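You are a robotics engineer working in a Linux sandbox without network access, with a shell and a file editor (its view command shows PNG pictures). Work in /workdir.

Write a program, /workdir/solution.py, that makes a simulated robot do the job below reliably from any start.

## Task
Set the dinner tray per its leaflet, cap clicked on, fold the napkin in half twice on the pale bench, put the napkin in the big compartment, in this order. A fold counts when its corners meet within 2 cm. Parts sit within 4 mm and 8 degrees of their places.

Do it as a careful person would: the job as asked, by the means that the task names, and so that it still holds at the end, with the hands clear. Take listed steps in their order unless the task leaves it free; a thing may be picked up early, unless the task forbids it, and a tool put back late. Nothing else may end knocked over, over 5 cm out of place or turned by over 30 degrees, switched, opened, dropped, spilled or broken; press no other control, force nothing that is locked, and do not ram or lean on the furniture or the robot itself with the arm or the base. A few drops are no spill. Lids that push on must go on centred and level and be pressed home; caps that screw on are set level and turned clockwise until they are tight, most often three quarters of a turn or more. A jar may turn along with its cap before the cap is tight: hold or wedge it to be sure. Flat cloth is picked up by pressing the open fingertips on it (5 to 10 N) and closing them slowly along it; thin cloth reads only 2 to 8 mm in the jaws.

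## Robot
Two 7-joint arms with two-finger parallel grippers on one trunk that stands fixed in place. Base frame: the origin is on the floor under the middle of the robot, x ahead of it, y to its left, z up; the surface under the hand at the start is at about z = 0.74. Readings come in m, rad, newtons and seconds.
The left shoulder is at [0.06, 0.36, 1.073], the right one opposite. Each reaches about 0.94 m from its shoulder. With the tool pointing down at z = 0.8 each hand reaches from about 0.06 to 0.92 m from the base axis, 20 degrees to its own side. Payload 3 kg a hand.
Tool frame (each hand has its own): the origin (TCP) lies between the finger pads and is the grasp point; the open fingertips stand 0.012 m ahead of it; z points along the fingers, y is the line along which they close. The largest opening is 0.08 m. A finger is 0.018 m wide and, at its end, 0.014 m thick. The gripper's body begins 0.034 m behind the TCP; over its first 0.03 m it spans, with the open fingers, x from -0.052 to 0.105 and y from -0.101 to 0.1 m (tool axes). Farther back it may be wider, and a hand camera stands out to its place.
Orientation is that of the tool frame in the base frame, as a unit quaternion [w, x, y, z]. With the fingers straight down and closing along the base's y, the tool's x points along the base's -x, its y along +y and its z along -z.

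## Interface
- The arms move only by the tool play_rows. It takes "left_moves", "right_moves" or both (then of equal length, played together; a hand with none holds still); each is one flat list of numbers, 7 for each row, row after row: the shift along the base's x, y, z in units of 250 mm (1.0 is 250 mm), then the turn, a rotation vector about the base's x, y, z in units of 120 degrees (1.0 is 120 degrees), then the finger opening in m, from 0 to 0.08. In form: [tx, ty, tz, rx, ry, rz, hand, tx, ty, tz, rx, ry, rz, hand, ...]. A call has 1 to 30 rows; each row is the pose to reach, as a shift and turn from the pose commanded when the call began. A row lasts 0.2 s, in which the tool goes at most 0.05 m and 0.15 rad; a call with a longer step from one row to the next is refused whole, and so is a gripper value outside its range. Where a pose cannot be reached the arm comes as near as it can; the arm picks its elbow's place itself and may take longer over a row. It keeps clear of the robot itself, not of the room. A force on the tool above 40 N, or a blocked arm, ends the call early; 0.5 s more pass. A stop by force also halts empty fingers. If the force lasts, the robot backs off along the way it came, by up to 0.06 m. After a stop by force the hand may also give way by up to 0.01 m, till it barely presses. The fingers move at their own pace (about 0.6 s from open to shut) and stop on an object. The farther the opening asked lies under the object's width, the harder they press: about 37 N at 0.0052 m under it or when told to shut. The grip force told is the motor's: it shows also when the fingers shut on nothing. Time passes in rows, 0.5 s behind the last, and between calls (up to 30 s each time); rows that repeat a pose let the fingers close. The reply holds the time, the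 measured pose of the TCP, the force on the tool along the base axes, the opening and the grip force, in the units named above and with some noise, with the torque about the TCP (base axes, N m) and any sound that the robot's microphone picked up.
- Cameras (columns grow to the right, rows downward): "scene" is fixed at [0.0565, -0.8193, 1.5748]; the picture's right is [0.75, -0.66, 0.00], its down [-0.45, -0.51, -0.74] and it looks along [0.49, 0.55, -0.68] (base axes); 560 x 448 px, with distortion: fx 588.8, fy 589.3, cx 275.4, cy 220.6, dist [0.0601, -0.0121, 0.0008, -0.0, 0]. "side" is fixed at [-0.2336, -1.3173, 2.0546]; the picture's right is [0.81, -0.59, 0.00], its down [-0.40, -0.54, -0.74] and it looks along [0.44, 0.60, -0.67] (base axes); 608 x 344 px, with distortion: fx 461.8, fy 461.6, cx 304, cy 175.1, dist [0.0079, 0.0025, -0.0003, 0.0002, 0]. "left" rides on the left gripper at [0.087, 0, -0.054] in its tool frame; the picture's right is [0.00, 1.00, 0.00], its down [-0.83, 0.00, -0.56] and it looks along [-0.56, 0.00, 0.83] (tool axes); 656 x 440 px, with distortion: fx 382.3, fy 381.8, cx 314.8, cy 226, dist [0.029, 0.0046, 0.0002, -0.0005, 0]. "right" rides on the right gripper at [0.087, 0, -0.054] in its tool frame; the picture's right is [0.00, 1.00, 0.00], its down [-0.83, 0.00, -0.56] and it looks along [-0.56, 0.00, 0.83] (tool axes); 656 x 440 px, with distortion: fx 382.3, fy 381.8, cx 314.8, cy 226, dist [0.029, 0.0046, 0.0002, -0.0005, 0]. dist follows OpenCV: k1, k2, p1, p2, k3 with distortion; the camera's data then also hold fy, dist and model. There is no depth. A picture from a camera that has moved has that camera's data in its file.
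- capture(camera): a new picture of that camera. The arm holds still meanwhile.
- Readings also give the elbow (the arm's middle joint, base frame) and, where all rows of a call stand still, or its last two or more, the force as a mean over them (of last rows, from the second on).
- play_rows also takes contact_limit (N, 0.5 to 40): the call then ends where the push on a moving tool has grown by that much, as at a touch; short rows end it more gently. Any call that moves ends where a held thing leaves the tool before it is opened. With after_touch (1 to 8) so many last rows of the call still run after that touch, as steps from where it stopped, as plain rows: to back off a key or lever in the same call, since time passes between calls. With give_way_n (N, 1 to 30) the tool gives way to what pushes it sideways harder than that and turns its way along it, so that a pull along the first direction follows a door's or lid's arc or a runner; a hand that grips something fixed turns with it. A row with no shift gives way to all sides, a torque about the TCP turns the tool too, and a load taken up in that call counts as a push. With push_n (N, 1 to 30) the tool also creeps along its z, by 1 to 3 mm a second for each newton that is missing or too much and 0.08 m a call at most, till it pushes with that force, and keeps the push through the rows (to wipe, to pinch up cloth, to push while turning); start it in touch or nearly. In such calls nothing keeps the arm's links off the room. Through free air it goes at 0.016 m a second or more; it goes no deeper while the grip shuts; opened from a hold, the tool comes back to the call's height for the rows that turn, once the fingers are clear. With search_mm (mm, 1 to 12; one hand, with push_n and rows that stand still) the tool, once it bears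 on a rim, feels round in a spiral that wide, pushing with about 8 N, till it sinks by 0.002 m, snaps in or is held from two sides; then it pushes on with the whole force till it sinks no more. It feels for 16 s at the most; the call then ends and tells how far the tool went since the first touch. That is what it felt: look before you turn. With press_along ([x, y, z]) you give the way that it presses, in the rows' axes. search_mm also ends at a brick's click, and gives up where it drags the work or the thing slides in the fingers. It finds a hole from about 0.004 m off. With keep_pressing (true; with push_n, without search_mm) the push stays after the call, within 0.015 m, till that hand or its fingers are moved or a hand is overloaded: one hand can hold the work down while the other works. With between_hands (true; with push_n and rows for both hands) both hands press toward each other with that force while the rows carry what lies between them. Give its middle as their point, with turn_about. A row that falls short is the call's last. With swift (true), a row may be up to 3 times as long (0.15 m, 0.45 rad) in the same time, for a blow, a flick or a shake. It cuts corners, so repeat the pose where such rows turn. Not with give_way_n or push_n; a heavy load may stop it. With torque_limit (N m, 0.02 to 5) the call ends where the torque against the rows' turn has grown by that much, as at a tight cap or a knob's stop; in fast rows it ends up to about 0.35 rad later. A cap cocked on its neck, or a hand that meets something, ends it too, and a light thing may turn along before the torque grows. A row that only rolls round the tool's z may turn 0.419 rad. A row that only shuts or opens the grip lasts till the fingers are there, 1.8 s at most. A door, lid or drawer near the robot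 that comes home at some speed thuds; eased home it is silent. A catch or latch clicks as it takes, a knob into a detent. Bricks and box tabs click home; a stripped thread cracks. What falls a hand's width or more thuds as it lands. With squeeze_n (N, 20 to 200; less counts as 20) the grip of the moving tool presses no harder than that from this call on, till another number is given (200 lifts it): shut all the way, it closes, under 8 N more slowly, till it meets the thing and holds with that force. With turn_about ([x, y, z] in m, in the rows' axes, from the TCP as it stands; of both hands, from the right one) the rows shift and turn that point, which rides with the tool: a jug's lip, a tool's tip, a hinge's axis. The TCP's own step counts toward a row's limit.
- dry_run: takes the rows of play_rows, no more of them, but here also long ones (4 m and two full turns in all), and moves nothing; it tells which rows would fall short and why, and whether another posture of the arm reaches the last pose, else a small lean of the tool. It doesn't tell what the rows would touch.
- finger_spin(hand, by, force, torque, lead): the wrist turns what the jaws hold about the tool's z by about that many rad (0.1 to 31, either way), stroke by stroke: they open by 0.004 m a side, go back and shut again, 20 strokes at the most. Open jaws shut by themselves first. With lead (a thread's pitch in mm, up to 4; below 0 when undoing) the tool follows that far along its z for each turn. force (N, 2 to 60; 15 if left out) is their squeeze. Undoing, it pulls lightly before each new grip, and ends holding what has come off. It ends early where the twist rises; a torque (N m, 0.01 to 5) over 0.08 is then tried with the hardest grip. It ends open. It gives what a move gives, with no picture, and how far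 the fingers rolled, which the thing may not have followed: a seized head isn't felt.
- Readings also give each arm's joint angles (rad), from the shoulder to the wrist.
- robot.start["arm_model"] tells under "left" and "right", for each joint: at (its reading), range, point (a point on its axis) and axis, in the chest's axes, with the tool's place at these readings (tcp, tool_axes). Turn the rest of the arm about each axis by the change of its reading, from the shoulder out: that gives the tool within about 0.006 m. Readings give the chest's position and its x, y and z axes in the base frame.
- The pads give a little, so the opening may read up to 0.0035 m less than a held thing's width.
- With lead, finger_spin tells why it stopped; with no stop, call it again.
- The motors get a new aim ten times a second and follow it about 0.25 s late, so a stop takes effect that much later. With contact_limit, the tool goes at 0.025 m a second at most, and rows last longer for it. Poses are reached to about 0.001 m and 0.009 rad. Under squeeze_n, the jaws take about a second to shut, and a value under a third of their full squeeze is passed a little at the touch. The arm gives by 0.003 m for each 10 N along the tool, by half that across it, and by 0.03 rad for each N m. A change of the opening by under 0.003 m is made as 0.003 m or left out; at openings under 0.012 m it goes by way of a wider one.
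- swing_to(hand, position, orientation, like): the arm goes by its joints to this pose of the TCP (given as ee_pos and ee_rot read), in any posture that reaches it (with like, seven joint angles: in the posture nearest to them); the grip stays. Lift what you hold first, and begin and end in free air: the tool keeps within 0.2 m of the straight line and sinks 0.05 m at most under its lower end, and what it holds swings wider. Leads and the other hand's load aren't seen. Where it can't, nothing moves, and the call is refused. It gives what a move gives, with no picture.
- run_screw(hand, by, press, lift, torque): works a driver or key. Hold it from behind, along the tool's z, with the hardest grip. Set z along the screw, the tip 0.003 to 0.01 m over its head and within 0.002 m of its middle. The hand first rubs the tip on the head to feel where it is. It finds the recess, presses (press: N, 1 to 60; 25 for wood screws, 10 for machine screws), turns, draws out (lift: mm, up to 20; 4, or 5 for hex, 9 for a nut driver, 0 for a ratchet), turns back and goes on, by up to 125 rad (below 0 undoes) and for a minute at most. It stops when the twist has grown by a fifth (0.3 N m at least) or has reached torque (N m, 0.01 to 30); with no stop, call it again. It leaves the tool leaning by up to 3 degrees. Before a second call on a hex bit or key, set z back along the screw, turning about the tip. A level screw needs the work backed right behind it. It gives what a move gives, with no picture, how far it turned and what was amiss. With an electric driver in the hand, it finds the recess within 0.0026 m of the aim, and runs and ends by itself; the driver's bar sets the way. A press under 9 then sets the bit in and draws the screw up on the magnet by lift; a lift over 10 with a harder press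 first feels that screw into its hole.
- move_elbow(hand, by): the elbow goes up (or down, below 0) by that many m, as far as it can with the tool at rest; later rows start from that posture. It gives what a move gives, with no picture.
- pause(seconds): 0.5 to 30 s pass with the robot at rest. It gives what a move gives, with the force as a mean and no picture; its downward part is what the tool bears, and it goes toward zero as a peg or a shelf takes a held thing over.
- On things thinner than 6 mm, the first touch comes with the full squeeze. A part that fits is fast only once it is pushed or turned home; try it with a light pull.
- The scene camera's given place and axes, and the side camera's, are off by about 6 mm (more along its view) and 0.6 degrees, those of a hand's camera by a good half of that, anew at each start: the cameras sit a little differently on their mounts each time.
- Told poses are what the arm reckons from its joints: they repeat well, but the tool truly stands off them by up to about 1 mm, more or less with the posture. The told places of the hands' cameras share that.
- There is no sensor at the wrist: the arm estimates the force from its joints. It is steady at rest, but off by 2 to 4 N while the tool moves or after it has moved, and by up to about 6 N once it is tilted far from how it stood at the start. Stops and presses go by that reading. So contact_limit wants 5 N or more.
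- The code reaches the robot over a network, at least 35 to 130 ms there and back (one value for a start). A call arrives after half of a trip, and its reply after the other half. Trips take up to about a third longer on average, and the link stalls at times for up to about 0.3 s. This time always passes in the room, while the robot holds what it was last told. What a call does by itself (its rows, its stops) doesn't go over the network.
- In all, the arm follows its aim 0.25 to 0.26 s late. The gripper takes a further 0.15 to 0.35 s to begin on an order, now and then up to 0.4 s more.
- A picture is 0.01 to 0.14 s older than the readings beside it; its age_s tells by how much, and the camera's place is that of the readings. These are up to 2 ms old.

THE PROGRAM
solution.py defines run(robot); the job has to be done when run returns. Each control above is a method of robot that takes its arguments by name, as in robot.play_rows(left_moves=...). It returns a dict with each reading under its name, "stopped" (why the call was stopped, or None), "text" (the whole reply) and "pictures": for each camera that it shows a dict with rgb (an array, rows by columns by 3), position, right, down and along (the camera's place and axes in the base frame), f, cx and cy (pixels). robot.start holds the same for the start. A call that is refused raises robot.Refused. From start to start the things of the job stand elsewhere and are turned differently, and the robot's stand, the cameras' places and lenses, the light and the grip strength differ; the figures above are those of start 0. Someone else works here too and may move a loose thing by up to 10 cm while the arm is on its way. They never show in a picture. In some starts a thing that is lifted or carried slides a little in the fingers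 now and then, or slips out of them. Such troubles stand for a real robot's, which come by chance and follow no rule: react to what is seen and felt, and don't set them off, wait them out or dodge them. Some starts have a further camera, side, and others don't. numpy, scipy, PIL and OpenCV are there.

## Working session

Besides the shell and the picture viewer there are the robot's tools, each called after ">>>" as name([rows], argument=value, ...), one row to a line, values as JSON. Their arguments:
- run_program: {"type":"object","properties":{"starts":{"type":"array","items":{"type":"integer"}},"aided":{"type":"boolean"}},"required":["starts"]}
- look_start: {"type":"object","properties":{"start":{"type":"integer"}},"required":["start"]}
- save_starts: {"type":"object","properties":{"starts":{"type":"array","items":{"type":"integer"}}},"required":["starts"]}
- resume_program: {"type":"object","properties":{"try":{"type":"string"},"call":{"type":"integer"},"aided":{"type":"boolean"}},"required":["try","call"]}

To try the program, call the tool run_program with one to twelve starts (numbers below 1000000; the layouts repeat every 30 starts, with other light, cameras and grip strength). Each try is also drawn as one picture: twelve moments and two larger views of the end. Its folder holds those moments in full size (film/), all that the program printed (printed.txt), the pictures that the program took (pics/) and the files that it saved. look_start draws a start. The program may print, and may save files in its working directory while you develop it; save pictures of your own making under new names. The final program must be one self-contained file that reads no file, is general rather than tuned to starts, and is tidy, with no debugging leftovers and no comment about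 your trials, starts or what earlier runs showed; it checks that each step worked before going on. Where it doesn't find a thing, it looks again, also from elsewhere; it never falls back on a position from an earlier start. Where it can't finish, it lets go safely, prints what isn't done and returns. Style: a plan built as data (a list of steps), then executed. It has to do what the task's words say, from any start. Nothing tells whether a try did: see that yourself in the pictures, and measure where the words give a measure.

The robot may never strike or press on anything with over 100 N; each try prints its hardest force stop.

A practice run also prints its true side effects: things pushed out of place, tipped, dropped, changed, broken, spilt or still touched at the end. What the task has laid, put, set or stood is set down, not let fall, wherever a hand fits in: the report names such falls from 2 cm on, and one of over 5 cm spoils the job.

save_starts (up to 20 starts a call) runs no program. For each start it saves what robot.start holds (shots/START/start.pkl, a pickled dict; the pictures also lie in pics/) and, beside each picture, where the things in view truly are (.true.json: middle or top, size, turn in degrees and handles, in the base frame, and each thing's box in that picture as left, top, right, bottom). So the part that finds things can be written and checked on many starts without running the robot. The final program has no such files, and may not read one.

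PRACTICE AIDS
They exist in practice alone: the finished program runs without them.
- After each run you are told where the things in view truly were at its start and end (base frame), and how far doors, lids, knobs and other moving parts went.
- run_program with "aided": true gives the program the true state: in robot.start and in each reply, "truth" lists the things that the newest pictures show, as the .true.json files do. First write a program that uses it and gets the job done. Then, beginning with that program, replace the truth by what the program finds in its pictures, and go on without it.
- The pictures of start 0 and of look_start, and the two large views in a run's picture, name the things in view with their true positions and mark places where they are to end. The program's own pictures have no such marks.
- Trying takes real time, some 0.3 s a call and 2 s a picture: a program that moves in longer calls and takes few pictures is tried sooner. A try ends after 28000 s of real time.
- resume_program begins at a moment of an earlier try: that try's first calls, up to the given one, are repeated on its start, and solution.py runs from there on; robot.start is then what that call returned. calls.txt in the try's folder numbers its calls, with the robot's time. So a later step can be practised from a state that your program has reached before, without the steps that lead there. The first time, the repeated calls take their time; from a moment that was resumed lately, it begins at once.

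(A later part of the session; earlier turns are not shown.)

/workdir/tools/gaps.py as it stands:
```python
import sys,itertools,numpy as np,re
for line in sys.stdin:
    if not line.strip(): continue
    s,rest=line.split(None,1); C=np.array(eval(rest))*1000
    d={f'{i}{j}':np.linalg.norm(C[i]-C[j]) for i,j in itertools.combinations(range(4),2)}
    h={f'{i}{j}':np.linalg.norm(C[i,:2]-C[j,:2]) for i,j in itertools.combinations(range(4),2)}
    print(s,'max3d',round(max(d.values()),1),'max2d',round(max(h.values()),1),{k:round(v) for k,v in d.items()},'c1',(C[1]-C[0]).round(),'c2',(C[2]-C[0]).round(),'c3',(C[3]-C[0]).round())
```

>>> run_program(starts=[324,325,326,327,328,329,330,331,332,333,334,335], aided=false)

```text
start 324: the program ran to its end; ended at 683 s after 255 calls; force stops 0; side effects: none; picture: runs/121_start324/film.png
truly, at the start (base frame, m): tea cup middle [0.443, 0.167, 0.78], turned -86.0 degrees; dipping dish middle [0.449, 0.085, 0.757], turned -86.0 degrees; vinegar flask middle [0.455, 0.009, 0.779], turned -86.0 degrees; tea cup lid middle [0.524, 0.132, 0.758], turned -86.0 degrees; walnut chopstick middle [0.36, 0.08, 0.759], turned -86.0 degrees; walnut chopstick middle [0.394, 0.083, 0.759], turned -86.0 degrees; flask cap middle [0.531, 0.043, 0.754], turned -86.0 degrees; napkin middle [0.672, 0.265, 0.757], its own corners [[0.613, 0.327, 0.741], [0.594, 0.187, 0.741], [0.751, 0.199, 0.741], [0.734, 0.344, 0.741]], 25% lying open; pale bench top [0.696, -0.25, 0.74], turned -90.0 degrees; big compartment top [0.576, -0.525, 0.745], turned -90.0 degrees; grey prep tray middle [0.452, 0.087, 0.748], turned -86.0 degrees; dinner tray middle [0.521, -0.525, 0.748], turned -90.0 degrees; dinner tray leaflet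 middle [0.863, -0.259, 0.873], turned -83.0 degrees; bamboo peg middle [0.553, 0.525, 0.791], turned -90.0 degrees; bamboo peg middle [0.509, 0.525, 0.791], turned -90.0 degrees; bamboo peg middle [0.597, 0.525, 0.791], turned -90.0 degrees
truly, at the end (base frame, m): tea cup middle [0.427, -0.45, 0.781], turned -85.0 degrees; dipping dish middle [0.429, -0.524, 0.758], turned -49.0 degrees; vinegar flask middle [0.428, -0.598, 0.78], turned -84.0 degrees; tea cup lid middle [0.427, -0.45, 0.825], turned -83.0 degrees; walnut chopstick middle [0.366, -0.524, 0.757], turned -90.0 degrees; walnut chopstick middle [0.378, -0.525, 0.757], turned -90.0 degrees; flask cap middle [0.428, -0.598, 0.816], turned -18.0 degrees; napkin middle [0.572, -0.53, 0.751], its own corners [[0.486, -0.467, 0.747], [0.492, -0.463, 0.747], [0.489, -0.467, 0.755], [0.486, -0.46, 0.756]], 26% lying open; pale bench top [0.696, -0.25, 0.74], turned -90.0 degrees; big compartment top [0.576, -0.524, 0.745], turned -90.0 degrees; dinner tray middle [0.521, -0.524, 0.748], turned -90.0 degrees; dinner tray leaflet middle [0.863, -0.259, 0.873], turned -83.0 degrees
The job is done.

start 325: the program ran to its end; ended at 751 s after 314 calls; force stops 0; side effects: none; picture: runs/121_start325/film.png
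truly, at the start (base frame, m): tea cup middle [0.455, 0.18, 0.78], turned -90.0 degrees; dipping dish middle [0.455, 0.098, 0.757], turned -90.0 degrees; vinegar flask middle [0.455, 0.022, 0.779], turned -90.0 degrees; tea cup lid middle [0.533, 0.14, 0.758], turned -90.0 degrees; walnut chopstick middle [0.366, 0.1, 0.759], turned -90.0 degrees; walnut chopstick middle [0.4, 0.1, 0.759], turned -90.0 degrees; flask cap middle [0.533, 0.05, 0.754], turned -90.0 degrees; napkin middle [0.672, 0.264, 0.757], its own corners [[0.613, 0.327, 0.741], [0.594, 0.187, 0.741], [0.751, 0.198, 0.741], [0.734, 0.344, 0.741]], 25% lying open; pale bench top [0.696, -0.25, 0.74], turned -90.0 degrees; big compartment top [0.576, -0.525, 0.745], turned -90.0 degrees; bamboo peg middle [0.597, 0.525, 0.791], turned -90.0 degrees; bamboo peg middle [0.553, 0.525, 0.791], turned -90.0 degrees; bamboo peg middle [0.509, 0.525, 0.791], turned -90.0 degrees; chopstick cup middle [0.686, 0.548, 0.79], turned -90.0 degrees; bamboo peg middle [0.597, 0.57, 0.791], turned -90.0 degrees; bamboo peg middle [0.465, 0.525, 0.791], turned -90.0 degrees
truly, at the end (base frame, m): tea cup middle [0.431, -0.45, 0.781], turned -89.0 degrees; dipping dish middle [0.432, -0.524, 0.758], turned -135.0 degrees; vinegar flask middle [0.432, -0.601, 0.78], turned -90.0 degrees; tea cup lid middle [0.431, -0.45, 0.825], turned -89.0 degrees; walnut chopstick middle [0.372, -0.527, 0.757], turned -90.0 degrees; walnut chopstick middle [0.384, -0.524, 0.757], turned -90.0 degrees; flask cap middle [0.432, -0.601, 0.816], turned -24.0 degrees; napkin middle [0.583, -0.522, 0.752], its own corners [[0.507, -0.441, 0.747], [0.515, -0.445, 0.746], [0.514, -0.446, 0.754], [0.512, -0.441, 0.755]], 25% lying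 open; pale bench top [0.696, -0.25, 0.74], turned -90.0 degrees; big compartment top [0.579, -0.525, 0.745], turned -90.0 degrees; dinner tray middle [0.524, -0.525, 0.748], turned -90.0 degrees; bamboo peg middle [0.465, 0.525, 0.791], turned -90.0 degrees; bamboo peg middle [0.509, 0.525, 0.791], turned -90.0 degrees; bamboo peg middle [0.465, 0.57, 0.791], turned -90.0 degrees; bamboo peg middle [0.553, 0.525, 0.791], turned -90.0 degrees; bamboo peg middle [0.509, 0.57, 0.791], turned -90.0 degrees
stand the tea cup in its well: the tea cup does not go into its seat
lay the second chopstick in the slot: stopped in row 12 (right hand): the held thing left the tool; the commanded pose is now the measured one
The job is done.

start 326: the program ran to its end; ended at 680 s after 263 calls; force stops 0; side effects: none; picture: runs/121_start326/film.png
truly, at the start (base frame, m): tea cup middle [0.45, 0.179, 0.78], turned -92.0 degrees; dipping dish middle [0.448, 0.097, 0.757], turned -92.0 degrees; vinegar flask middle [0.446, 0.021, 0.779], turned -92.0 degrees; tea cup lid middle [0.527, 0.137, 0.758], turned -92.0 degrees; walnut chopstick middle [0.359, 0.101, 0.759], turned -92.0 degrees; walnut chopstick middle [0.393, 0.1, 0.759], turned -92.0 degrees; flask cap middle [0.524, 0.047, 0.754], turned -92.0 degrees; napkin middle [0.672, 0.264, 0.757], its own corners [[0.613, 0.327, 0.741], [0.594, 0.187, 0.741], [0.751, 0.198, 0.741], [0.734, 0.344, 0.741]], 25% lying open; pale bench top [0.696, -0.25, 0.74], turned -90.0 degrees; big compartment top [0.576, -0.525, 0.745], turned -90.0 degrees; bamboo peg middle [0.509, 0.525, 0.791], turned -90.0 degrees; bamboo peg middle [0.553, 0.525, 0.791], turned -90.0 degrees; dinner tray leaflet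 middle [0.828, -0.367, 0.873], turned -95.0 degrees; bamboo peg middle [0.465, 0.525, 0.791], turned -90.0 degrees; bamboo peg middle [0.597, 0.525, 0.791], turned -90.0 degrees; grey prep tray middle [0.451, 0.099, 0.748], turned -92.0 degrees
truly, at the end (base frame, m): tea cup middle [0.429, -0.451, 0.781], turned -91.0 degrees; dipping dish middle [0.429, -0.525, 0.758], turned -127.0 degrees; vinegar flask middle [0.43, -0.6, 0.78], turned -92.0 degrees; tea cup lid middle [0.429, -0.451, 0.825], turned -92.0 degrees; walnut chopstick middle [0.368, -0.526, 0.757], turned -90.0 degrees; walnut chopstick middle [0.38, -0.525, 0.757], turned -90.0 degrees; flask cap middle [0.43, -0.6, 0.816], turned -157.0 degrees; napkin middle [0.58, -0.521, 0.75], its own corners [[0.494, -0.447, 0.747], [0.499, -0.457, 0.746], [0.514, -0.444, 0.757], [0.508, -0.442, 0.751]], 25% lying open; pale bench top [0.696, -0.25, 0.74], turned -90.0 degrees; big compartment top [0.577, -0.525, 0.745], turned -90.0 degrees; dinner tray middle [0.522, -0.525, 0.748], turned -90.0 degrees; dinner tray leaflet middle [0.828, -0.367, 0.873], turned -95.0 degrees; bamboo peg middle [0.597, 0.525, 0.791], turned -90.0 degrees; peg block middle [0.531, 0.547, 0.749], turned -90.0 degrees; chopstick cup middle [0.686, 0.548, 0.79], turned -90.0 degrees
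The job is done.

start 327: the program ran to its end; ended at 688 s after 276 calls; force stops 0; side effects: none; picture: runs/121_start327/film.png
truly, at the start (base frame, m): tea cup middle [0.429, 0.186, 0.78], turned -89.0 degrees; dipping dish middle [0.43, 0.104, 0.757], turned -89.0 degrees; vinegar flask middle [0.431, 0.028, 0.779], turned -89.0 degrees; tea cup lid middle [0.508, 0.146, 0.758], turned -89.0 degrees; walnut chopstick middle [0.341, 0.105, 0.759], turned -89.0 degrees; walnut chopstick middle [0.375, 0.105, 0.759], turned -89.0 degrees; flask cap middle [0.508, 0.056, 0.754], turned -89.0 degrees; napkin middle [0.672, 0.265, 0.757], its own corners [[0.613, 0.327, 0.741], [0.594, 0.187, 0.741], [0.751, 0.199, 0.741], [0.734, 0.344, 0.741]], 25% lying open; pale bench top [0.696, -0.25, 0.74], turned -90.0 degrees; big compartment top [0.576, -0.525, 0.745], turned -90.0 degrees; grey prep tray middle [0.433, 0.106, 0.748], turned -89.0 degrees; dinner tray leaflet middle [0.874, -0.24, 0.873], turned -87.0 degrees; bamboo peg middle [0.509, 0.525, 0.791], turned -90.0 degrees; bamboo peg middle [0.465, 0.525, 0.791], turned -90.0 degrees; bamboo peg middle [0.553, 0.525, 0.791], turned -90.0 degrees; bamboo peg middle [0.597, 0.525, 0.791], turned -90.0 degrees
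truly, at the end (base frame, m): tea cup middle [0.427, -0.451, 0.781], turned -89.0 degrees; dipping dish middle [0.428, -0.525, 0.758], turned -48.0 degrees; vinegar flask middle [0.428, -0.602, 0.78], turned -89.0 degrees; tea cup lid middle [0.427, -0.451, 0.825], turned -89.0 degrees; walnut chopstick middle [0.365, -0.526, 0.757], turned -90.0 degrees; walnut chopstick middle [0.377, -0.526, 0.757], turned -90.0 degrees; flask cap middle [0.428, -0.602, 0.816], turned -21.0 degrees; napkin middle [0.577, -0.531, 0.752], its own corners [[0.502, -0.451, 0.747], [0.509, -0.457, 0.746], [0.511, -0.448, 0.752], [0.506, -0.446, 0.752]], 25% lying open; pale bench top [0.696, -0.25, 0.74], turned -90.0 degrees; big compartment top [0.576, -0.525, 0.745], turned -90.0 degrees; dinner tray middle [0.521, -0.525, 0.748], turned -90.0 degrees; bamboo peg middle [0.465, 0.525, 0.791], turned -90.0 degrees; bamboo peg middle [0.509, 0.525, 0.791], turned -90.0 degrees; bamboo peg middle [0.465, 0.57, 0.791], turned -90.0 degrees; bamboo peg middle [0.553, 0.525, 0.791], turned -90.0 degrees; bamboo peg middle [0.509, 0.57, 0.791], turned -90.0 degrees
lay the second chopstick in the slot: stopped in row 16 (right hand): the held thing left the tool; the commanded pose is now the measured one
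The job is done.

start 328: the program ran to its end; ended at 731 s after 292 calls; force stops 0; side effects: none; picture: runs/121_start328/film.png
truly, at the start (base frame, m): tea cup middle [0.45, 0.188, 0.78], turned -91.0 degrees; dipping dish middle [0.448, 0.106, 0.757], turned -91.0 degrees; vinegar flask middle [0.446, 0.03, 0.779], turned -91.0 degrees; tea cup lid middle [0.527, 0.146, 0.758], turned -91.0 degrees; walnut chopstick middle [0.359, 0.11, 0.759], turned -91.0 degrees; walnut chopstick middle [0.393, 0.109, 0.759], turned -91.0 degrees; flask cap middle [0.524, 0.056, 0.754], turned -91.0 degrees; napkin middle [0.672, 0.265, 0.757], its own corners [[0.613, 0.327, 0.741], [0.594, 0.187, 0.741], [0.751, 0.199, 0.741], [0.734, 0.344, 0.741]], 25% lying open; pale bench top [0.696, -0.25, 0.74], turned -90.0 degrees; big compartment top [0.576, -0.525, 0.745], turned -90.0 degrees; grey prep tray middle [0.451, 0.108, 0.748], turned -91.0 degrees; dinner tray leaflet middle [0.823, -0.314, 0.873], turned -88.0 degrees; bamboo peg middle [0.553, 0.525, 0.791], turned -90.0 degrees; bamboo peg middle [0.597, 0.525, 0.791], turned -90.0 degrees; bamboo peg middle [0.509, 0.525, 0.791], turned -90.0 degrees; bamboo peg middle [0.465, 0.525, 0.791], turned -90.0 degrees
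truly, at the end (base frame, m): tea cup middle [0.43, -0.45, 0.781], turned -92.0 degrees; dipping dish middle [0.43, -0.525, 0.758], turned -128.0 degrees; vinegar flask middle [0.431, -0.601, 0.78], turned -92.0 degrees; tea cup lid middle [0.431, -0.45, 0.825], turned -92.0 degrees; walnut chopstick middle [0.369, -0.523, 0.757], turned -90.0 degrees; walnut chopstick middle [0.381, -0.525, 0.757], turned -90.0 degrees; flask cap middle [0.431, -0.601, 0.816], turned -159.0 degrees; napkin middle [0.576, -0.527, 0.751], its own corners [[0.495, -0.457, 0.746], [0.504, -0.455, 0.746], [0.491, -0.46, 0.752], [0.489, -0.454, 0.752]], 25% lying open; pale bench top [0.696, -0.25, 0.74], turned -90.0 degrees; big compartment top [0.578, -0.525, 0.745], turned -90.0 degrees; dinner tray middle [0.523, -0.525, 0.748], turned -90.0 degrees; dinner tray leaflet middle [0.823, -0.314, 0.873], turned -88.0 degrees; bamboo peg middle [0.465, 0.525, 0.791], turned -90.0 degrees; bamboo peg middle [0.509, 0.525, 0.791], turned -90.0 degrees; bamboo peg middle [0.465, 0.57, 0.791], turned -90.0 degrees; bamboo peg middle [0.553, 0.525, 0.791], turned -90.0 degrees
stand the tea cup in its well: the tea cup does not go into its seat
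The job is done.

start 329: the program ran to its end; ended at 739 s after 296 calls; force stops 0; side effects: none; picture: runs/121_start329/film.png
truly, at the start (base frame, m): tea cup middle [0.441, 0.196, 0.78], turned -89.0 degrees; dipping dish middle [0.443, 0.114, 0.757], turned -89.0 degrees; vinegar flask middle [0.445, 0.038, 0.779], turned -89.0 degrees; tea cup lid middle [0.52, 0.158, 0.758], turned -89.0 degrees; walnut chopstick middle [0.354, 0.113, 0.759], turned -89.0 degrees; walnut chopstick middle [0.388, 0.114, 0.759], turned -89.0 degrees; flask cap middle [0.523, 0.068, 0.754], turned -89.0 degrees; napkin middle [0.672, 0.265, 0.757], its own corners [[0.613, 0.327, 0.741], [0.594, 0.187, 0.741], [0.751, 0.199, 0.741], [0.734, 0.344, 0.741]], 25% lying open; pale bench top [0.696, -0.25, 0.74], turned -90.0 degrees; big compartment top [0.576, -0.525, 0.745], turned -90.0 degrees; grey prep tray middle [0.446, 0.116, 0.748], turned -89.0 degrees; dinner tray leaflet middle [0.869, -0.28, 0.873], turned -84.0 degrees; bamboo peg middle [0.597, 0.525, 0.791], turned -90.0 degrees; bamboo peg middle [0.553, 0.525, 0.791], turned -90.0 degrees; bamboo peg middle [0.509, 0.525, 0.791], turned -90.0 degrees; bamboo peg middle [0.465, 0.525, 0.791], turned -90.0 degrees
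truly, at the end (base frame, m): tea cup middle [0.428, -0.451, 0.781], turned -88.0 degrees; dipping dish middle [0.428, -0.525, 0.758], turned -53.0 degrees; vinegar flask middle [0.429, -0.6, 0.78], turned -89.0 degrees; tea cup lid middle [0.428, -0.451, 0.825], turned -89.0 degrees; walnut chopstick middle [0.366, -0.523, 0.757], turned -90.0 degrees; walnut chopstick middle [0.378, -0.524, 0.757], turned -90.0 degrees; flask cap middle [0.429, -0.6, 0.816], turned -32.0 degrees; napkin middle [0.577, -0.527, 0.75], its own corners [[0.493, -0.447, 0.746], [0.499, -0.451, 0.746], [0.499, -0.464, 0.754], [0.495, -0.46, 0.755]], 25% lying open; pale bench top [0.696, -0.25, 0.74], turned -90.0 degrees; big compartment top [0.576, -0.525, 0.745], turned -90.0 degrees; dinner tray middle [0.521, -0.525, 0.748], turned -90.0 degrees; bamboo peg middle [0.553, 0.525, 0.791], turned -90.0 degrees; bamboo peg middle [0.597, 0.525, 0.791], turned -90.0 degrees; dinner tray leaflet middle [0.869, -0.28, 0.873], turned -84.0 degrees; bamboo peg middle [0.597, 0.57, 0.791], turned -90.0 degrees; peg block middle [0.531, 0.548, 0.749], turned -90.0 degrees
stand the tea cup in its well: the tea cup does not go into its seat
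The job is done.

start 330: the program ran to its end; ended at 723 s after 282 calls; force stops 0; side effects: none; picture: runs/121_start330/film.png
truly, at the start (base frame, m): tea cup middle [0.458, 0.168, 0.78], turned -90.0 degrees; dipping dish middle [0.459, 0.086, 0.757], turned -90.0 degrees; vinegar flask middle [0.459, 0.01, 0.779], turned -90.0 degrees; tea cup lid middle [0.537, 0.128, 0.758], turned -90.0 degrees; walnut chopstick middle [0.37, 0.088, 0.759], turned -90.0 degrees; walnut chopstick middle [0.404, 0.088, 0.759], turned -90.0 degrees; flask cap middle [0.537, 0.038, 0.754], turned -90.0 degrees; napkin middle [0.672, 0.265, 0.757], its own corners [[0.613, 0.327, 0.741], [0.594, 0.187, 0.741], [0.751, 0.199, 0.741], [0.734, 0.344, 0.741]], 25% lying open; pale bench top [0.696, -0.25, 0.74], turned -90.0 degrees; big compartment top [0.576, -0.525, 0.745], turned -90.0 degrees; bamboo peg middle [0.553, 0.525, 0.791], turned -90.0 degrees; bamboo peg middle [0.597, 0.525, 0.791], turned -90.0 degrees; bamboo peg middle [0.509, 0.525, 0.791], turned -90.0 degrees; bamboo peg middle [0.465, 0.525, 0.791], turned -90.0 degrees; bamboo peg middle [0.553, 0.57, 0.791], turned -90.0 degrees; bamboo peg middle [0.597, 0.57, 0.791], turned -90.0 degrees
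truly, at the end (base frame, m): tea cup middle [0.429, -0.451, 0.781], turned -89.0 degrees; dipping dish middle [0.429, -0.526, 0.758], turned -45.0 degrees; vinegar flask middle [0.43, -0.601, 0.78], turned -90.0 degrees; tea cup lid middle [0.429, -0.452, 0.825], turned -90.0 degrees; walnut chopstick middle [0.368, -0.526, 0.757], turned -90.0 degrees; walnut chopstick middle [0.378, -0.525, 0.757], turned -90.0 degrees; flask cap middle [0.43, -0.601, 0.816], turned -24.0 degrees; napkin middle [0.575, -0.532, 0.749], its own corners [[0.492, -0.457, 0.748], [0.5, -0.459, 0.747], [0.499, -0.464, 0.756], [0.492, -0.462, 0.748]], 26% lying open; pale bench top [0.696, -0.25, 0.74], turned -90.0 degrees; big compartment top [0.576, -0.525, 0.745], turned -90.0 degrees; dinner tray middle [0.521, -0.525, 0.748], turned -90.0 degrees; bamboo peg middle [0.465, 0.525, 0.791], turned -90.0 degrees; bamboo peg middle [0.509, 0.525, 0.791], turned -90.0 degrees; bamboo peg middle [0.465, 0.57, 0.791], turned -90.0 degrees; bamboo peg middle [0.553, 0.525, 0.791], turned -90.0 degrees; bamboo peg middle [0.509, 0.57, 0.791], turned -90.0 degrees
The job is done.

start 331: the program ran to its end; ended at 650 s after 252 calls; force stops 1, the hardest at 40 N; side effects: none; picture: runs/121_start331/film.png
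truly, at the start (base frame, m): tea cup middle [0.444, 0.179, 0.78], turned -92.0 degrees; dipping dish middle [0.441, 0.097, 0.757], turned -92.0 degrees; vinegar flask middle [0.439, 0.021, 0.779], turned -92.0 degrees; tea cup lid middle [0.52, 0.137, 0.758], turned -92.0 degrees; walnut chopstick middle [0.352, 0.102, 0.759], turned -92.0 degrees; walnut chopstick middle [0.386, 0.101, 0.759], turned -92.0 degrees; flask cap middle [0.518, 0.047, 0.754], turned -92.0 degrees; napkin middle [0.672, 0.265, 0.757], its own corners [[0.613, 0.327, 0.741], [0.594, 0.187, 0.741], [0.751, 0.199, 0.741], [0.734, 0.344, 0.741]], 25% lying open; pale bench top [0.696, -0.25, 0.74], turned -90.0 degrees; big compartment top [0.576, -0.525, 0.745], turned -90.0 degrees; grey prep tray middle [0.444, 0.099, 0.748], turned -92.0 degrees; bamboo peg middle [0.465, 0.525, 0.791], turned -90.0 degrees; bamboo peg middle [0.509, 0.525, 0.791], turned -90.0 degrees; bamboo peg middle [0.553, 0.525, 0.791], turned -90.0 degrees; bamboo peg middle [0.597, 0.525, 0.791], turned -90.0 degrees; dinner tray leaflet middle [0.876, -0.371, 0.873], turned -92.0 degrees
truly, at the end (base frame, m): tea cup middle [0.43, -0.451, 0.781], turned -92.0 degrees; dipping dish middle [0.429, -0.526, 0.758], turned -48.0 degrees; vinegar flask middle [0.431, -0.601, 0.78], turned -93.0 degrees; tea cup lid middle [0.429, -0.451, 0.825], turned -92.0 degrees; walnut chopstick middle [0.37, -0.525, 0.757], turned -90.0 degrees; walnut chopstick middle [0.381, -0.526, 0.757], turned -90.0 degrees; flask cap middle [0.431, -0.601, 0.816], turned -163.0 degrees; napkin middle [0.58, -0.524, 0.749], its own corners [[0.501, -0.444, 0.749], [0.51, -0.443, 0.749], [0.507, -0.454, 0.756], [0.503, -0.449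, 0.758]], 26% lying open; pale bench top [0.696, -0.25, 0.74], turned -90.0 degrees; big compartment top [0.577, -0.525, 0.745], turned -90.0 degrees; dinner tray middle [0.522, -0.525, 0.748], turned -90.0 degrees; dinner tray leaflet middle [0.876, -0.371, 0.873], turned -92.0 degrees; bamboo peg middle [0.509, 0.57, 0.791], turned -90.0 degrees; chopstick cup middle [0.686, 0.548, 0.79], turned -90.0 degrees
The job is done.

start 332: the program ran to its end; ended at 805 s after 317 calls; force stops 0; side effects: none; picture: runs/121_start332/film.png
truly, at the start (base frame, m): tea cup middle [0.449, 0.182, 0.78], turned -95.0 degrees; dipping dish middle [0.442, 0.1, 0.757], turned -95.0 degrees; vinegar flask middle [0.435, 0.024, 0.779], turned -95.0 degrees; tea cup lid middle [0.523, 0.135, 0.758], turned -95.0 degrees; walnut chopstick middle [0.353, 0.109, 0.759], turned -95.0 degrees; walnut chopstick middle [0.387, 0.107, 0.759], turned -95.0 degrees; flask cap middle [0.515, 0.045, 0.754], turned -95.0 degrees; napkin middle [0.672, 0.264, 0.757], its own corners [[0.613, 0.327, 0.741], [0.594, 0.187, 0.741], [0.751, 0.198, 0.741], [0.734, 0.344, 0.741]], 25% lying open; pale bench top [0.696, -0.25, 0.74], turned -90.0 degrees; big compartment top [0.576, -0.525, 0.745], turned -90.0 degrees; dinner tray leaflet middle [0.768, -0.142, 0.873], turned -82.0 degrees; grey prep tray middle [0.445, 0.102, 0.748], turned -95.0 degrees; bamboo peg middle [0.597, 0.525, 0.791], turned -90.0 degrees; dinner tray middle [0.521, -0.525, 0.748], turned -90.0 degrees; bamboo peg middle [0.553, 0.525, 0.791], turned -90.0 degrees; bamboo peg middle [0.509, 0.525, 0.791], turned -90.0 degrees
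truly, at the end (base frame, m): tea cup middle [0.43, -0.45, 0.781], turned -95.0 degrees; dipping dish middle [0.431, -0.525, 0.758], turned -131.0 degrees; vinegar flask middle [0.431, -0.601, 0.78], turned -95.0 degrees; tea cup lid middle [0.43, -0.45, 0.825], turned -95.0 degrees; walnut chopstick middle [0.372, -0.524, 0.757], turned -90.0 degrees; walnut chopstick middle [0.382, -0.525, 0.757], turned -90.0 degrees; flask cap middle [0.431, -0.601, 0.816], turned -165.0 degrees; napkin middle [0.574, -0.526, 0.752], its own corners [[0.488, -0.46, 0.746], [0.495, -0.467, 0.746], [0.497, -0.455, 0.756], [0.492, -0.45, 0.754]], 25% lying open; pale bench top [0.696, -0.25, 0.74], turned -90.0 degrees; big compartment top [0.579, -0.525, 0.745], turned -90.0 degrees; dinner tray middle [0.524, -0.525, 0.748], turned -90.0 degrees; bamboo peg middle [0.465, 0.525, 0.791], turned -90.0 degrees; bamboo peg middle [0.509, 0.525, 0.791], turned -90.0 degrees; bamboo peg middle [0.465, 0.57, 0.791], turned -90.0 degrees; bamboo peg middle [0.553, 0.525, 0.791], turned -90.0 degrees; bamboo peg middle [0.509, 0.57, 0.791], turned -90.0 degrees
smooth the napkin: the left arm fell short
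The job is done.

start 333: the program ran to its end; ended at 714 s after 277 calls; force stops 0; side effects: none; picture: runs/121_start333/film.png
truly, at the start (base frame, m): tea cup middle [0.434, 0.193, 0.78], turned -90.0 degrees; dipping dish middle [0.434, 0.111, 0.757], turned -90.0 degrees; vinegar flask middle [0.433, 0.035, 0.779], turned -90.0 degrees; tea cup lid middle [0.512, 0.152, 0.758], turned -90.0 degrees; walnut chopstick middle [0.345, 0.113, 0.759], turned -90.0 degrees; walnut chopstick middle [0.379, 0.113, 0.759], turned -90.0 degrees; flask cap middle [0.512, 0.062, 0.754], turned -90.0 degrees; napkin middle [0.672, 0.264, 0.757], its own corners [[0.613, 0.327, 0.741], [0.594, 0.187, 0.741], [0.751, 0.198, 0.741], [0.734, 0.344, 0.741]], 25% lying open; pale bench top [0.696, -0.25, 0.74], turned -90.0 degrees; big compartment top [0.576, -0.525, 0.745], turned -90.0 degrees; bamboo peg middle [0.553, 0.525, 0.791], turned -90.0 degrees; bamboo peg middle [0.509, 0.525, 0.791], turned -90.0 degrees; bamboo peg middle [0.597, 0.525, 0.791], turned -90.0 degrees; bamboo peg middle [0.465, 0.525, 0.791], turned -90.0 degrees; grey prep tray middle [0.437, 0.113, 0.748], turned -90.0 degrees; bamboo peg middle [0.553, 0.57, 0.791], turned -90.0 degrees
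truly, at the end (base frame, m): tea cup middle [0.427, -0.452, 0.781], turned -90.0 degrees; dipping dish middle [0.429, -0.526, 0.758], turned -50.0 degrees; vinegar flask middle [0.429, -0.6, 0.78], turned -91.0 degrees; tea cup lid middle [0.427, -0.452, 0.825], turned -91.0 degrees; walnut chopstick middle [0.379, -0.524, 0.757], turned -90.0 degrees; walnut chopstick middle [0.366, -0.526, 0.757], turned -90.0 degrees; flask cap middle [0.429, -0.6, 0.816], turned -26.0 degrees; napkin middle [0.578, -0.531, 0.751], its own corners [[0.493, -0.459, 0.749], [0.499, -0.461, 0.748], [0.501, -0.463, 0.757], [0.493, -0.465, 0.749]], 26% lying open; pale bench top [0.696, -0.25, 0.74], turned -90.0 degrees; big compartment top [0.576, -0.525, 0.745], turned -90.0 degrees; dinner tray middle [0.521, -0.525, 0.748], turned -90.0 degrees; bamboo peg middle [0.465, 0.525, 0.791], turned -90.0 degrees; bamboo peg middle [0.509, 0.525, 0.791], turned -90.0 degrees; bamboo peg middle [0.465, 0.57, 0.791], turned -90.0 degrees; bamboo peg middle [0.553, 0.525, 0.791], turned -90.0 degrees; bamboo peg middle [0.509, 0.57, 0.791], turned -90.0 degrees
click the cap on the flask: the fingers met something beside the flask cap
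The job is done.

start 334: the program ran to its end; ended at 697 s after 273 calls; force stops 0; side effects: none; picture: runs/121_start334/film.png
truly, at the start (base frame, m): tea cup middle [0.45, 0.169, 0.78], turned -92.0 degrees; dipping dish middle [0.447, 0.087, 0.757], turned -92.0 degrees; vinegar flask middle [0.444, 0.012, 0.779], turned -92.0 degrees; tea cup lid middle [0.526, 0.127, 0.758], turned -92.0 degrees; walnut chopstick middle [0.358, 0.093, 0.759], turned -92.0 degrees; walnut chopstick middle [0.392, 0.091, 0.759], turned -92.0 degrees; flask cap middle [0.523, 0.037, 0.754], turned -92.0 degrees; napkin middle [0.672, 0.264, 0.757], its own corners [[0.613, 0.327, 0.741], [0.594, 0.187, 0.741], [0.751, 0.198, 0.741], [0.734, 0.344, 0.741]], 25% lying open; pale bench top [0.696, -0.25, 0.74], turned -90.0 degrees; big compartment top [0.576, -0.525, 0.745], turned -90.0 degrees; bamboo peg middle [0.597, 0.525, 0.791], turned -90.0 degrees; bamboo peg middle [0.553, 0.525, 0.791], turned -90.0 degrees; bamboo peg middle [0.509, 0.525, 0.791], turned -90.0 degrees; dinner tray leaflet middle [0.847, -0.306, 0.873], turned -97.0 degrees; bamboo peg middle [0.465, 0.525, 0.791], turned -90.0 degrees; bamboo peg middle [0.597, 0.57, 0.791], turned -90.0 degrees
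truly, at the end (base frame, m): tea cup middle [0.428, -0.451, 0.781], turned -91.0 degrees; dipping dish middle [0.429, -0.526, 0.758], turned -135.0 degrees; vinegar flask middle [0.429, -0.602, 0.78], turned -91.0 degrees; tea cup lid middle [0.428, -0.451, 0.825], turned -92.0 degrees; walnut chopstick middle [0.367, -0.525, 0.757], turned -89.0 degrees; walnut chopstick middle [0.379, -0.525, 0.757], turned -89.0 degrees; flask cap middle [0.429, -0.602, 0.816], turned -13.0 degrees; napkin middle [0.468, -0.232, 0.742], its own corners [[0.295, -0.074, 0.741], [0.314, -0.393, 0.741], [0.634, -0.375, 0.741], [0.565, -0.078, 0.741]], 95% lying open; pale bench top [0.696, -0.25, 0.74], turned -90.0 degrees; big compartment top [0.576, -0.525, 0.745], turned -90.0 degrees; bamboo peg middle [0.465, 0.525, 0.791], turned -90.0 degrees; bamboo peg middle [0.509, 0.525, 0.791], turned -90.0 degrees; bamboo peg middle [0.465, 0.57, 0.791], turned -90.0 degrees; bamboo peg middle [0.553, 0.525, 0.791], turned -90.0 degrees; bamboo peg middle [0.509, 0.57, 0.791], turned -90.0 degrees; bamboo peg middle [0.553, 0.57, 0.791], turned -90.0 degrees
Not done: smooth the napkin; fold the napkin in half; fold it in half again; press the fold flat; put the napkin in the big compartment

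start 335: the program ran to its end; ended at 703 s after 290 calls; force stops 0; side effects: none; picture: runs/121_start335/film.png
truly, at the start (base frame, m): tea cup middle [0.445, 0.169, 0.78], turned -91.0 degrees; dipping dish middle [0.443, 0.087, 0.757], turned -91.0 degrees; vinegar flask middle [0.442, 0.011, 0.779], turned -91.0 degrees; tea cup lid middle [0.522, 0.128, 0.758], turned -91.0 degrees; walnut chopstick middle [0.355, 0.09, 0.759], turned -91.0 degrees; walnut chopstick middle [0.389, 0.09, 0.759], turned -91.0 degrees; flask cap middle [0.521, 0.038, 0.754], turned -91.0 degrees; napkin middle [0.672, 0.265, 0.757], its own corners [[0.613, 0.327, 0.741], [0.594, 0.187, 0.741], [0.751, 0.199, 0.741], [0.734, 0.344, 0.741]], 25% lying open; pale bench top [0.696, -0.25, 0.74], turned -90.0 degrees; big compartment top [0.576, -0.525, 0.745], turned -90.0 degrees; bamboo peg middle [0.509, 0.525, 0.791], turned -90.0 degrees; bamboo peg middle [0.553, 0.525, 0.791], turned -90.0 degrees; bamboo peg middle [0.465, 0.525, 0.791], turned -90.0 degrees; bamboo peg middle [0.597, 0.525, 0.791], turned -90.0 degrees; grey prep tray middle [0.447, 0.089, 0.748], turned -91.0 degrees; bamboo peg middle [0.509, 0.57, 0.791], turned -90.0 degrees
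truly, at the end (base frame, m): tea cup middle [0.428, -0.453, 0.781], turned -91.0 degrees; dipping dish middle [0.428, -0.526, 0.758], turned -50.0 degrees; vinegar flask middle [0.428, -0.603, 0.78], turned -90.0 degrees; tea cup lid middle [0.429, -0.453, 0.825], turned -91.0 degrees; walnut chopstick middle [0.367, -0.529, 0.757], turned -90.0 degrees; walnut chopstick middle [0.378, -0.529, 0.757], turned -90.0 degrees; flask cap middle [0.428, -0.603, 0.816], turned -25.0 degrees; napkin middle [0.575, -0.531, 0.751], its own corners [[0.497, -0.459, 0.746], [0.499, -0.464, 0.746], [0.508, -0.452, 0.755], [0.501, -0.449, 0.757]], 26% lying open; pale bench top [0.696, -0.25, 0.74], turned -90.0 degrees; big compartment top [0.576, -0.526, 0.745], turned -90.0 degrees; dinner tray middle [0.521, -0.526, 0.748], turned -90.0 degrees; bamboo peg middle [0.465, 0.525, 0.791], turned -90.0 degrees; bamboo peg middle [0.509, 0.525, 0.791], turned -90.0 degrees; bamboo peg middle [0.465, 0.57, 0.791], turned -90.0 degrees; bamboo peg middle [0.553, 0.525, 0.791], turned -90.0 degrees; bamboo peg middle [0.509, 0.57, 0.791], turned -90.0 degrees
lay the first chopstick in the slot: stopped in row 7 (right hand): the held thing left the tool; the commanded pose is now the measured one
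lay the second chopstick in the slot: stopped in row 8 (right hand): the held thing left the tool; the commanded pose is now the measured one
The job is done.
```

```bash
cd /workdir; cp solution.py dev/clean_121.py; cat > /tmp/c121.txt <<'E'
324 [[0.486, -0.467, 0.747], [0.492, -0.463, 0.747], [0.489, -0.467, 0.755], [0.486, -0.46, 0.756]]
325 [[0.507, -0.441, 0.747], [0.515, -0.445, 0.746], [0.514, -0.446, 0.754], [0.512, -0.441, 0.755]]
326 [[0.494, -0.447, 0.747], [0.499, -0.457, 0.746], [0.514, -0.444, 0.757], [0.508, -0.442, 0.751]]
327 [[0.502, -0.451, 0.747], [0.509, -0.457, 0.746], [0.511, -0.448, 0.752], [0.506, -0.446, 0.752]]
328 [[0.495, -0.457, 0.746], [0.504, -0.455, 0.746], [0.491, -0.46, 0.752], [0.489, -0.454, 0.752]]
329 [[0.493, -0.447, 0.746], [0.499, -0.451, 0.746], [0.499, -0.464, 0.754], [0.495, -0.46, 0.755]]
330 [[0.492, -0.457, 0.748], [0.5, -0.459, 0.747], [0.499, -0.464, 0.756], [0.492, -0.462, 0.748]]
331 [[0.501, -0.444, 0.749], [0.51, -0.443, 0.749], [0.507, -0.454, 0.756], [0.503, -0.449, 0.758]]
332 [[0.488, -0.46, 0.746], [0.495, -0.467, 0.746], [0.497, -0.455, 0.756], [0.492, -0.45, 0.754]]
333 [[0.493, -0.459, 0.749], [0.499, -0.461, 0.748], [0.501, -0.463, 0.757], [0.493, -0.465, 0.749]]
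335 [[0.497, -0.459, 0.746], [0.499, -0.464, 0.746], [0.508, -0.452, 0.755], [0.501, -0.449, 0.757]]
E
python3 tools/gaps.py < /tmp/c121.txt; ls runs/121_start334/pics/*.png | tail -22; cat src/z_plan.py; cat tools/montage.py
```

```text
324 max3d 11.4 max2d 7.6 {'01': 7, '02': 9, '03': 11, '12': 9, '13': 11, '23': 8} c1 [6. 4. 0.] c2 [3. 0. 8.] c3 [0. 7. 9.]
325 max3d 11.1 max2d 8.9 {'01': 9, '02': 11, '03': 9, '12': 8, '13': 10, '23': 5} c1 [ 8. -4. -1.] c2 [ 7. -5.  7.] c3 [5. 0. 8.]
326 max3d 22.7 max2d 20.2 {'01': 11, '02': 23, '03': 15, '12': 23, '13': 18, '23': 9} c1 [  5. -10.  -1.] c2 [20.  3. 10.] c3 [14.  5.  4.]
327 max3d 12.9 max2d 11.4 {'01': 9, '02': 11, '03': 8, '12': 11, '13': 13, '23': 5} c1 [ 7. -6. -1.] c2 [9. 3. 5.] c3 [4. 5. 5.]
328 max3d 16.2 max2d 15.0 {'01': 9, '02': 8, '03': 9, '12': 15, '13': 16, '23': 6} c1 [9. 2. 0.] c2 [-4. -3.  6.] c3 [-6.  3.  6.]
329 max3d 19.7 max2d 18.0 {'01': 7, '02': 20, '03': 16, '12': 15, '13': 13, '23': 6} c1 [ 6. -4.  0.] c2 [  6. -17.   8.] c3 [  2. -13.   9.]
330 max3d 12.7 max2d 9.9 {'01': 8, '02': 13, '03': 5, '12': 10, '13': 9, '23': 11} c1 [ 8. -2. -1.] c2 [ 7. -7.  8.] c3 [ 0. -5.  0.]
331 max3d 13.6 max2d 11.7 {'01': 9, '02': 14, '03': 10, '12': 13, '13': 13, '23': 7} c1 [9. 1. 0.] c2 [  6. -10.   7.] c3 [ 2. -5.  9.]
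332 max3d 19.0 max2d 17.3 {'01': 10, '02': 14, '03': 13, '12': 16, '13': 19, '23': 7} c1 [ 7. -7.  0.] c2 [ 9.  5. 10.] c3 [ 4. 10.  8.]
333 max3d 12.0 max2d 8.9 {'01': 6, '02': 12, '03': 6, '12': 9, '13': 7, '23': 11} c1 [ 6. -2. -1.] c2 [ 8. -4.  8.] c3 [ 0. -6.  0.]
335 max3d 18.7 max2d 15.1 {'01': 5, '02': 16, '03': 15, '12': 17, '13': 19, '23': 8} c1 [ 2. -5.  0.] c2 [11.  7.  9.] c3 [ 4. 10. 11.]
runs/121_start334/pics/168_right.png
runs/121_start334/pics/170_right.png
runs/121_start334/pics/184_right.png
runs/121_start334/pics/188_right.png
runs/121_start334/pics/191_left.png
runs/121_start334/pics/198_right.png
runs/121_start334/pics/206_left.png
runs/121_start334/pics/212_left.png
runs/121_start334/pics/225_right.png
runs/121_start334/pics/227_right.png
runs/121_start334/pics/238_right.png
runs/121_start334/pics/240_right.png
runs/121_start334/pics/251_right.png
runs/121_start334/pics/264_right.png
runs/121_start334/pics/266_right.png
runs/121_start334/pics/271_right.png
runs/121_start334/pics/282_right.png
runs/121_start334/pics/287_right.png
runs/121_start334/pics/289_right.png
runs/121_start334/pics/300_right.png
runs/121_start334/pics/311_right.png
runs/121_start334/pics/313_right.png
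# ---------------------------------------------------------------- the plan

# A step acts, and its check then notes in job.done whether the result is there; it may also strike earlier ones.
Step = namedtuple("Step", "what result act check tries")
PLAN = [
    Step("look round", SURVEYED, lambda job, _: survey(job), None, 3),
    Step("stand the tea cup in its well", CUP_SEAT, fill_seat, check_seat, 6),
    Step("stand the dipping dish in its well", DISH_SEAT, fill_seat, check_seat, 6),
    Step("put the lid on the cup", LID_SEAT, fill_seat, check_seat, 6),
    Step("stand the vinegar flask in its well", FLASK_SEAT, fill_seat, check_seat, 6),
    Step("click the cap on the flask", CAP_SEAT, fill_seat, check_seat, 6),
    Step("lay the first chopstick in the slot", INNER_STICK_SEAT, fill_seat, check_seat, 6),
    Step("lay the second chopstick in the slot", OUTER_STICK_SEAT, fill_seat, check_seat, 6),
    Step("spread the napkin on the bench", SPREAD, spread, check_spread, 2),
    Step("smooth the napkin", SMOOTH, smooth, check_smooth, 4),
    Step("fold the napkin in half", FOLDED_ONCE, fold_once, check_fold_once, 1),
    Step("fold it in half again", FOLDED_TWICE, fold_twice, check_fold_twice, 4),
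    Step("press the fold flat", PRESSED, press_hem, check_pressed, 2),
    Step("put the napkin in the big compartment", STOWED, stow, check_stowed, 1),
]


def attempt(job, action, step):
    """Runs a step's act or check, and tells whether it ran through; if not, the hands let go."""
    try:
        action(job, step.result)
        return True
    except (Failed, job.arms.robot.Refused) as trouble:
        print(f"{step.what}: {trouble}")
        let_go(job)
        return False


def run(robot):
    job = Job(robot)
    while open_steps := [step for step in PLAN if step.result not in job.done]:
        step = open_steps[0]
        if job.tried[step.result] == step.tries:
            print("Not done:", "; ".join(step.what for step in open_steps))
            return
        job.tried[step.result] += 1
        attempt(job, step.act, step)
        if step.check and not attempt(job, step.check, step):
            attempt(job, step.check, step)
    print("The job is done.")
import sys,cv2,numpy as np
def montage(files,out,cols=3,scale=1.0,labels=None):
    ims=[]
    for i,f in enumerate(files):
        im=cv2.imread(f) if isinstance(f,str) else f
        if im is None: continue
        if scale!=1: im=cv2.resize(im,None,fx=scale,fy=scale,interpolation=cv2.INTER_AREA if scale<1 else cv2.INTER_CUBIC)
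        im=im.copy()
        lab=labels[i] if labels else (f if isinstance(f,str) else str(i))
        cv2.putText(im,lab[-40:],(4,14),0,0.45,(0,0,0),3);cv2.putText(im,lab[-40:],(4,14),0,0.45,(0,255,255),1)
        ims.append(im)
    h=max(i.shape[0] for i in ims);w=max(i.shape[1] for i in ims)
    rows=(len(ims)+cols-1)//cols
    M=np.zeros((rows*h,cols*w,3),np.uint8)
    for k,im in enumerate(ims):
        r,c=divmod(k,cols);M[r*h:r*h+im.shape[0],c*w:c*w+im.shape[1]]=im
    cv2.imwrite(out,M)
if __name__=='__main__':
    montage(sys.argv[4:],sys.argv[1],int(sys.argv[2]),float(sys.argv[3]))
```

View /workdir/runs/121_start334/film.png

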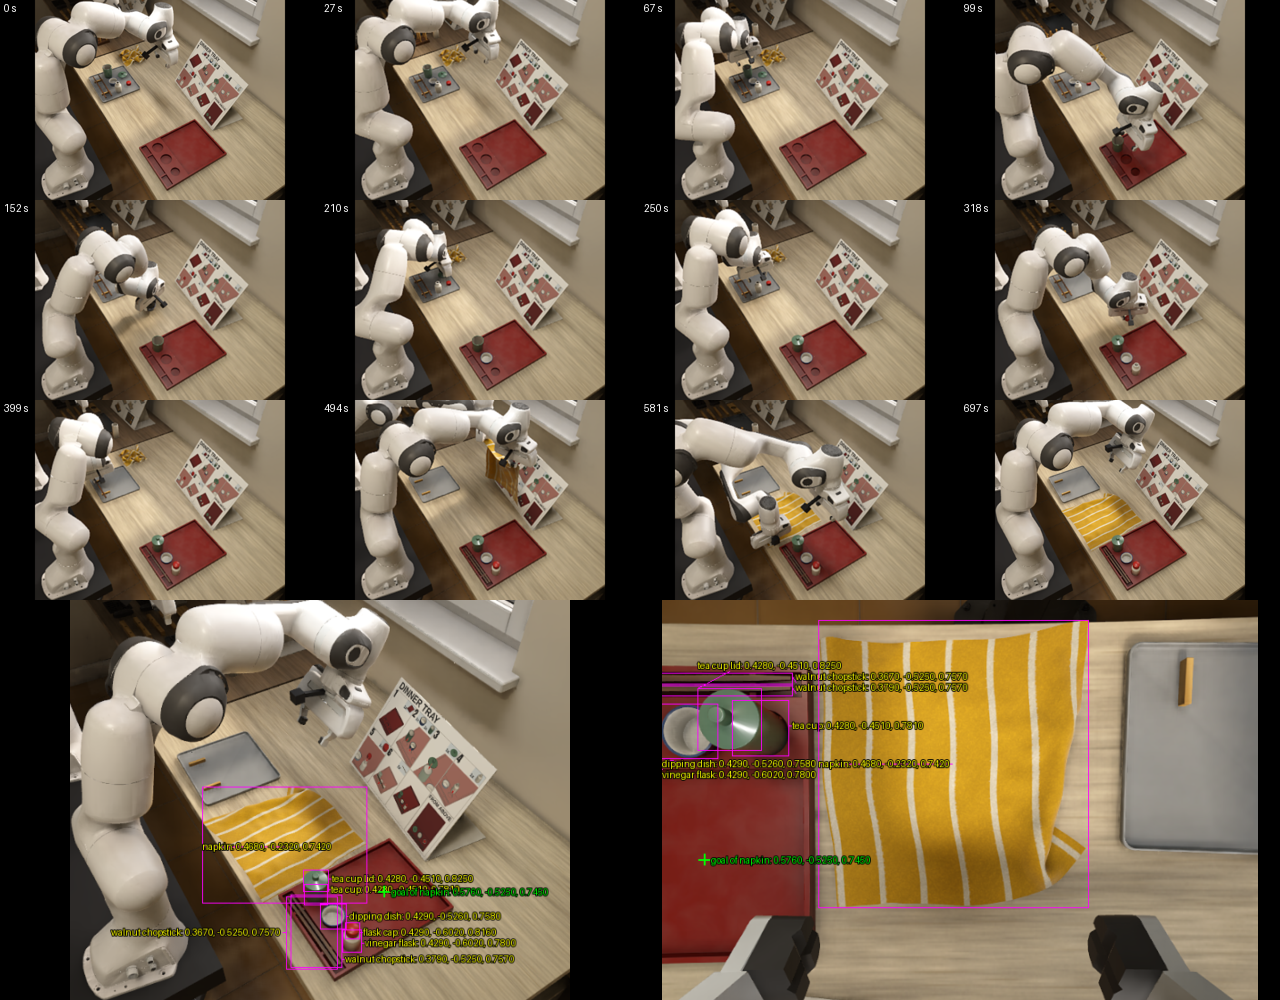

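```bash
cd /workdir; P=runs/121_start334/pics; python3 tools/montage.py view/m.png 4 0.48 $P/198_right.png $P/206_left.png $P/212_left.png $P/227_right.png $P/240_right.png $P/251_right.png $P/266_right.png $P/271_right.png $P/282_right.png $P/289_right.png $P/300_right.png $P/313_right.png; ls runs/121_start326/pics/*.png | tail -14; cat src/h_cloth.py
```

```text
runs/121_start326/pics/203_right.png
runs/121_start326/pics/212_left.png
runs/121_start326/pics/217_left.png
runs/121_start326/pics/230_right.png
runs/121_start326/pics/233_right.png
runs/121_start326/pics/243_right.png
runs/121_start326/pics/246_right.png
runs/121_start326/pics/260_right.png
runs/121_start326/pics/264_left.png
runs/121_start326/pics/270_left.png
runs/121_start326/pics/273_left.png
runs/121_start326/pics/285_right.png
runs/121_start326/pics/293_right.png
runs/121_start326/pics/304_right.png
# ---------------------------------------------------------------- seeing the napkin

NAPKIN = 0.32               # the length of its side
CLOTH = BENCH + 0.004       # the height at which its edges lie
DIAGONALS = np.array([[-1, 1], [-1, -1], [1, -1], [1, 1]]) / math.sqrt(2)
NEAR_LEFT, NEAR_RIGHT, FAR_RIGHT, FAR_LEFT = range(4)


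def disc(size):
    return cv2.getStructuringElement(cv2.MORPH_ELLIPSE, (size, size))


class Cloth:
    """The napkin in one picture: the points that it covers, a mm apart, and its four outermost corners."""

    def __init__(self, view, within, z=CLOTH):
        grid = grid_round(view.on_plane(view.centre, BENCH)[0], 0.33, 0.001)
        yellow = view.from_above(-view.blue * (view.red > 0.05) * (view.red < 0.6), grid, z)
        body = cv2.morphologyEx(np.uint8((yellow > 0.7) & within(grid)), cv2.MORPH_OPEN, disc(3))
        line = cv2.morphologyEx(view.from_above(-view.blue, grid, z), cv2.MORPH_TOPHAT, disc(7)) > 0.07
        hem = line & (yellow > 0.3) & within(grid) & (cv2.dilate(body, disc(25)) > 0)     # beyond a white stripe
        mask = ndimage.binary_fill_holes(cv2.morphologyEx(body | hem, cv2.MORPH_CLOSE, disc(17)))
        found = patches(cv2.morphologyEx(np.uint8(mask), cv2.MORPH_OPEN, disc(5)), 2500)
        if not found:
            raise Failed("the napkin is not in the picture")
        self.view, self.points = view, grid[found[0]]
        self.whole = view.shows(view.project(at(self.points, z)), 5).all()
        self.area = len(self.points) * 0.001 ** 2
        self.yaw = wrap(cv2.minAreaRect(self.points.astype(np.float32))[2], 90)
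        self.corners = np.array([self.outermost(placed(way, (0, 0, self.yaw))) for way in DIAGONALS])
        self.middle = self.corners.mean(0)
        self.sides = norm(np.roll(self.corners, -1, 0) - self.corners)      # from each corner to the next

    def outermost(self, way):
        reach = self.points @ way
        tip = self.points[reach > reach.max() - 0.002].mean(0)
        return tip + 0.004 * np.asarray(way)

    def centred(self, spot, leftward):
        """A spot near the open napkin's middle line, put right on it by the stripe that runs beside that line."""
        steps = np.arange(-0.026, 0.016, 0.0005)
        grid = spot + steps[:, None, None] * leftward + np.linspace(-0.005, 0.005, 6)[:, None] * left_of(leftward)
        blue = self.view.from_above(self.view.blue, grid, BENCH + 0.002).mean(1)
        white = np.maximum(blue - np.median(blue) - 0.15, 0)
        return spot + (np.average(steps, weights=white) + 0.0045) * leftward if white.max() > 0.15 else spot

    def middle_line(self):
        """The near and the far end of the open napkin's middle line."""
        ahead, spot = heading(self.yaw), self.corners[[NEAR_LEFT, NEAR_RIGHT]].mean(0)
        track = [spot := self.centred(spot + step * ahead, left_of(ahead)) for step in (0.02, 0.07, 0.07, 0.07, 0.055)]
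        line = (*track[0], bearing(track[-1] - track[0]))
        along, aside = seen_from(self.points, line).T
        along = along[np.abs(aside) < 0.01]
        return placed(((along.min(), 0), (along.max(), 0)), line)


def on_bench(job):
    return lambda points: points[..., 0] > job.edge + 0.002


def see_napkin(job, hand, height, z=CLOTH):
    """Looks straight down on the napkin where it was last seen or laid; if it isn't there, all over the bench."""
    spots = [] if job.napkin is None else [job.napkin]
    for spot in spots + [placed(offset, job.prep) for offset in ((0.18, 0.12), (0.05, -0.3), (0.2, -0.1), (0.0, 0.1))]:
        for _ in range(2):
            waypoint = looking_at(spot + (0.125 * height, 0), height, *((-45, 25) if hand == "left" else (0, 34)))
            try:
                cloth = Cloth(job.look(hand, waypoint), on_bench(job), z)
            except Failed:
                break
            job.napkin = spot = cloth.middle
            if cloth.whole:
                return cloth
            height = max(height, 0.43)
    raise Failed("the napkin is nowhere to be seen")
```

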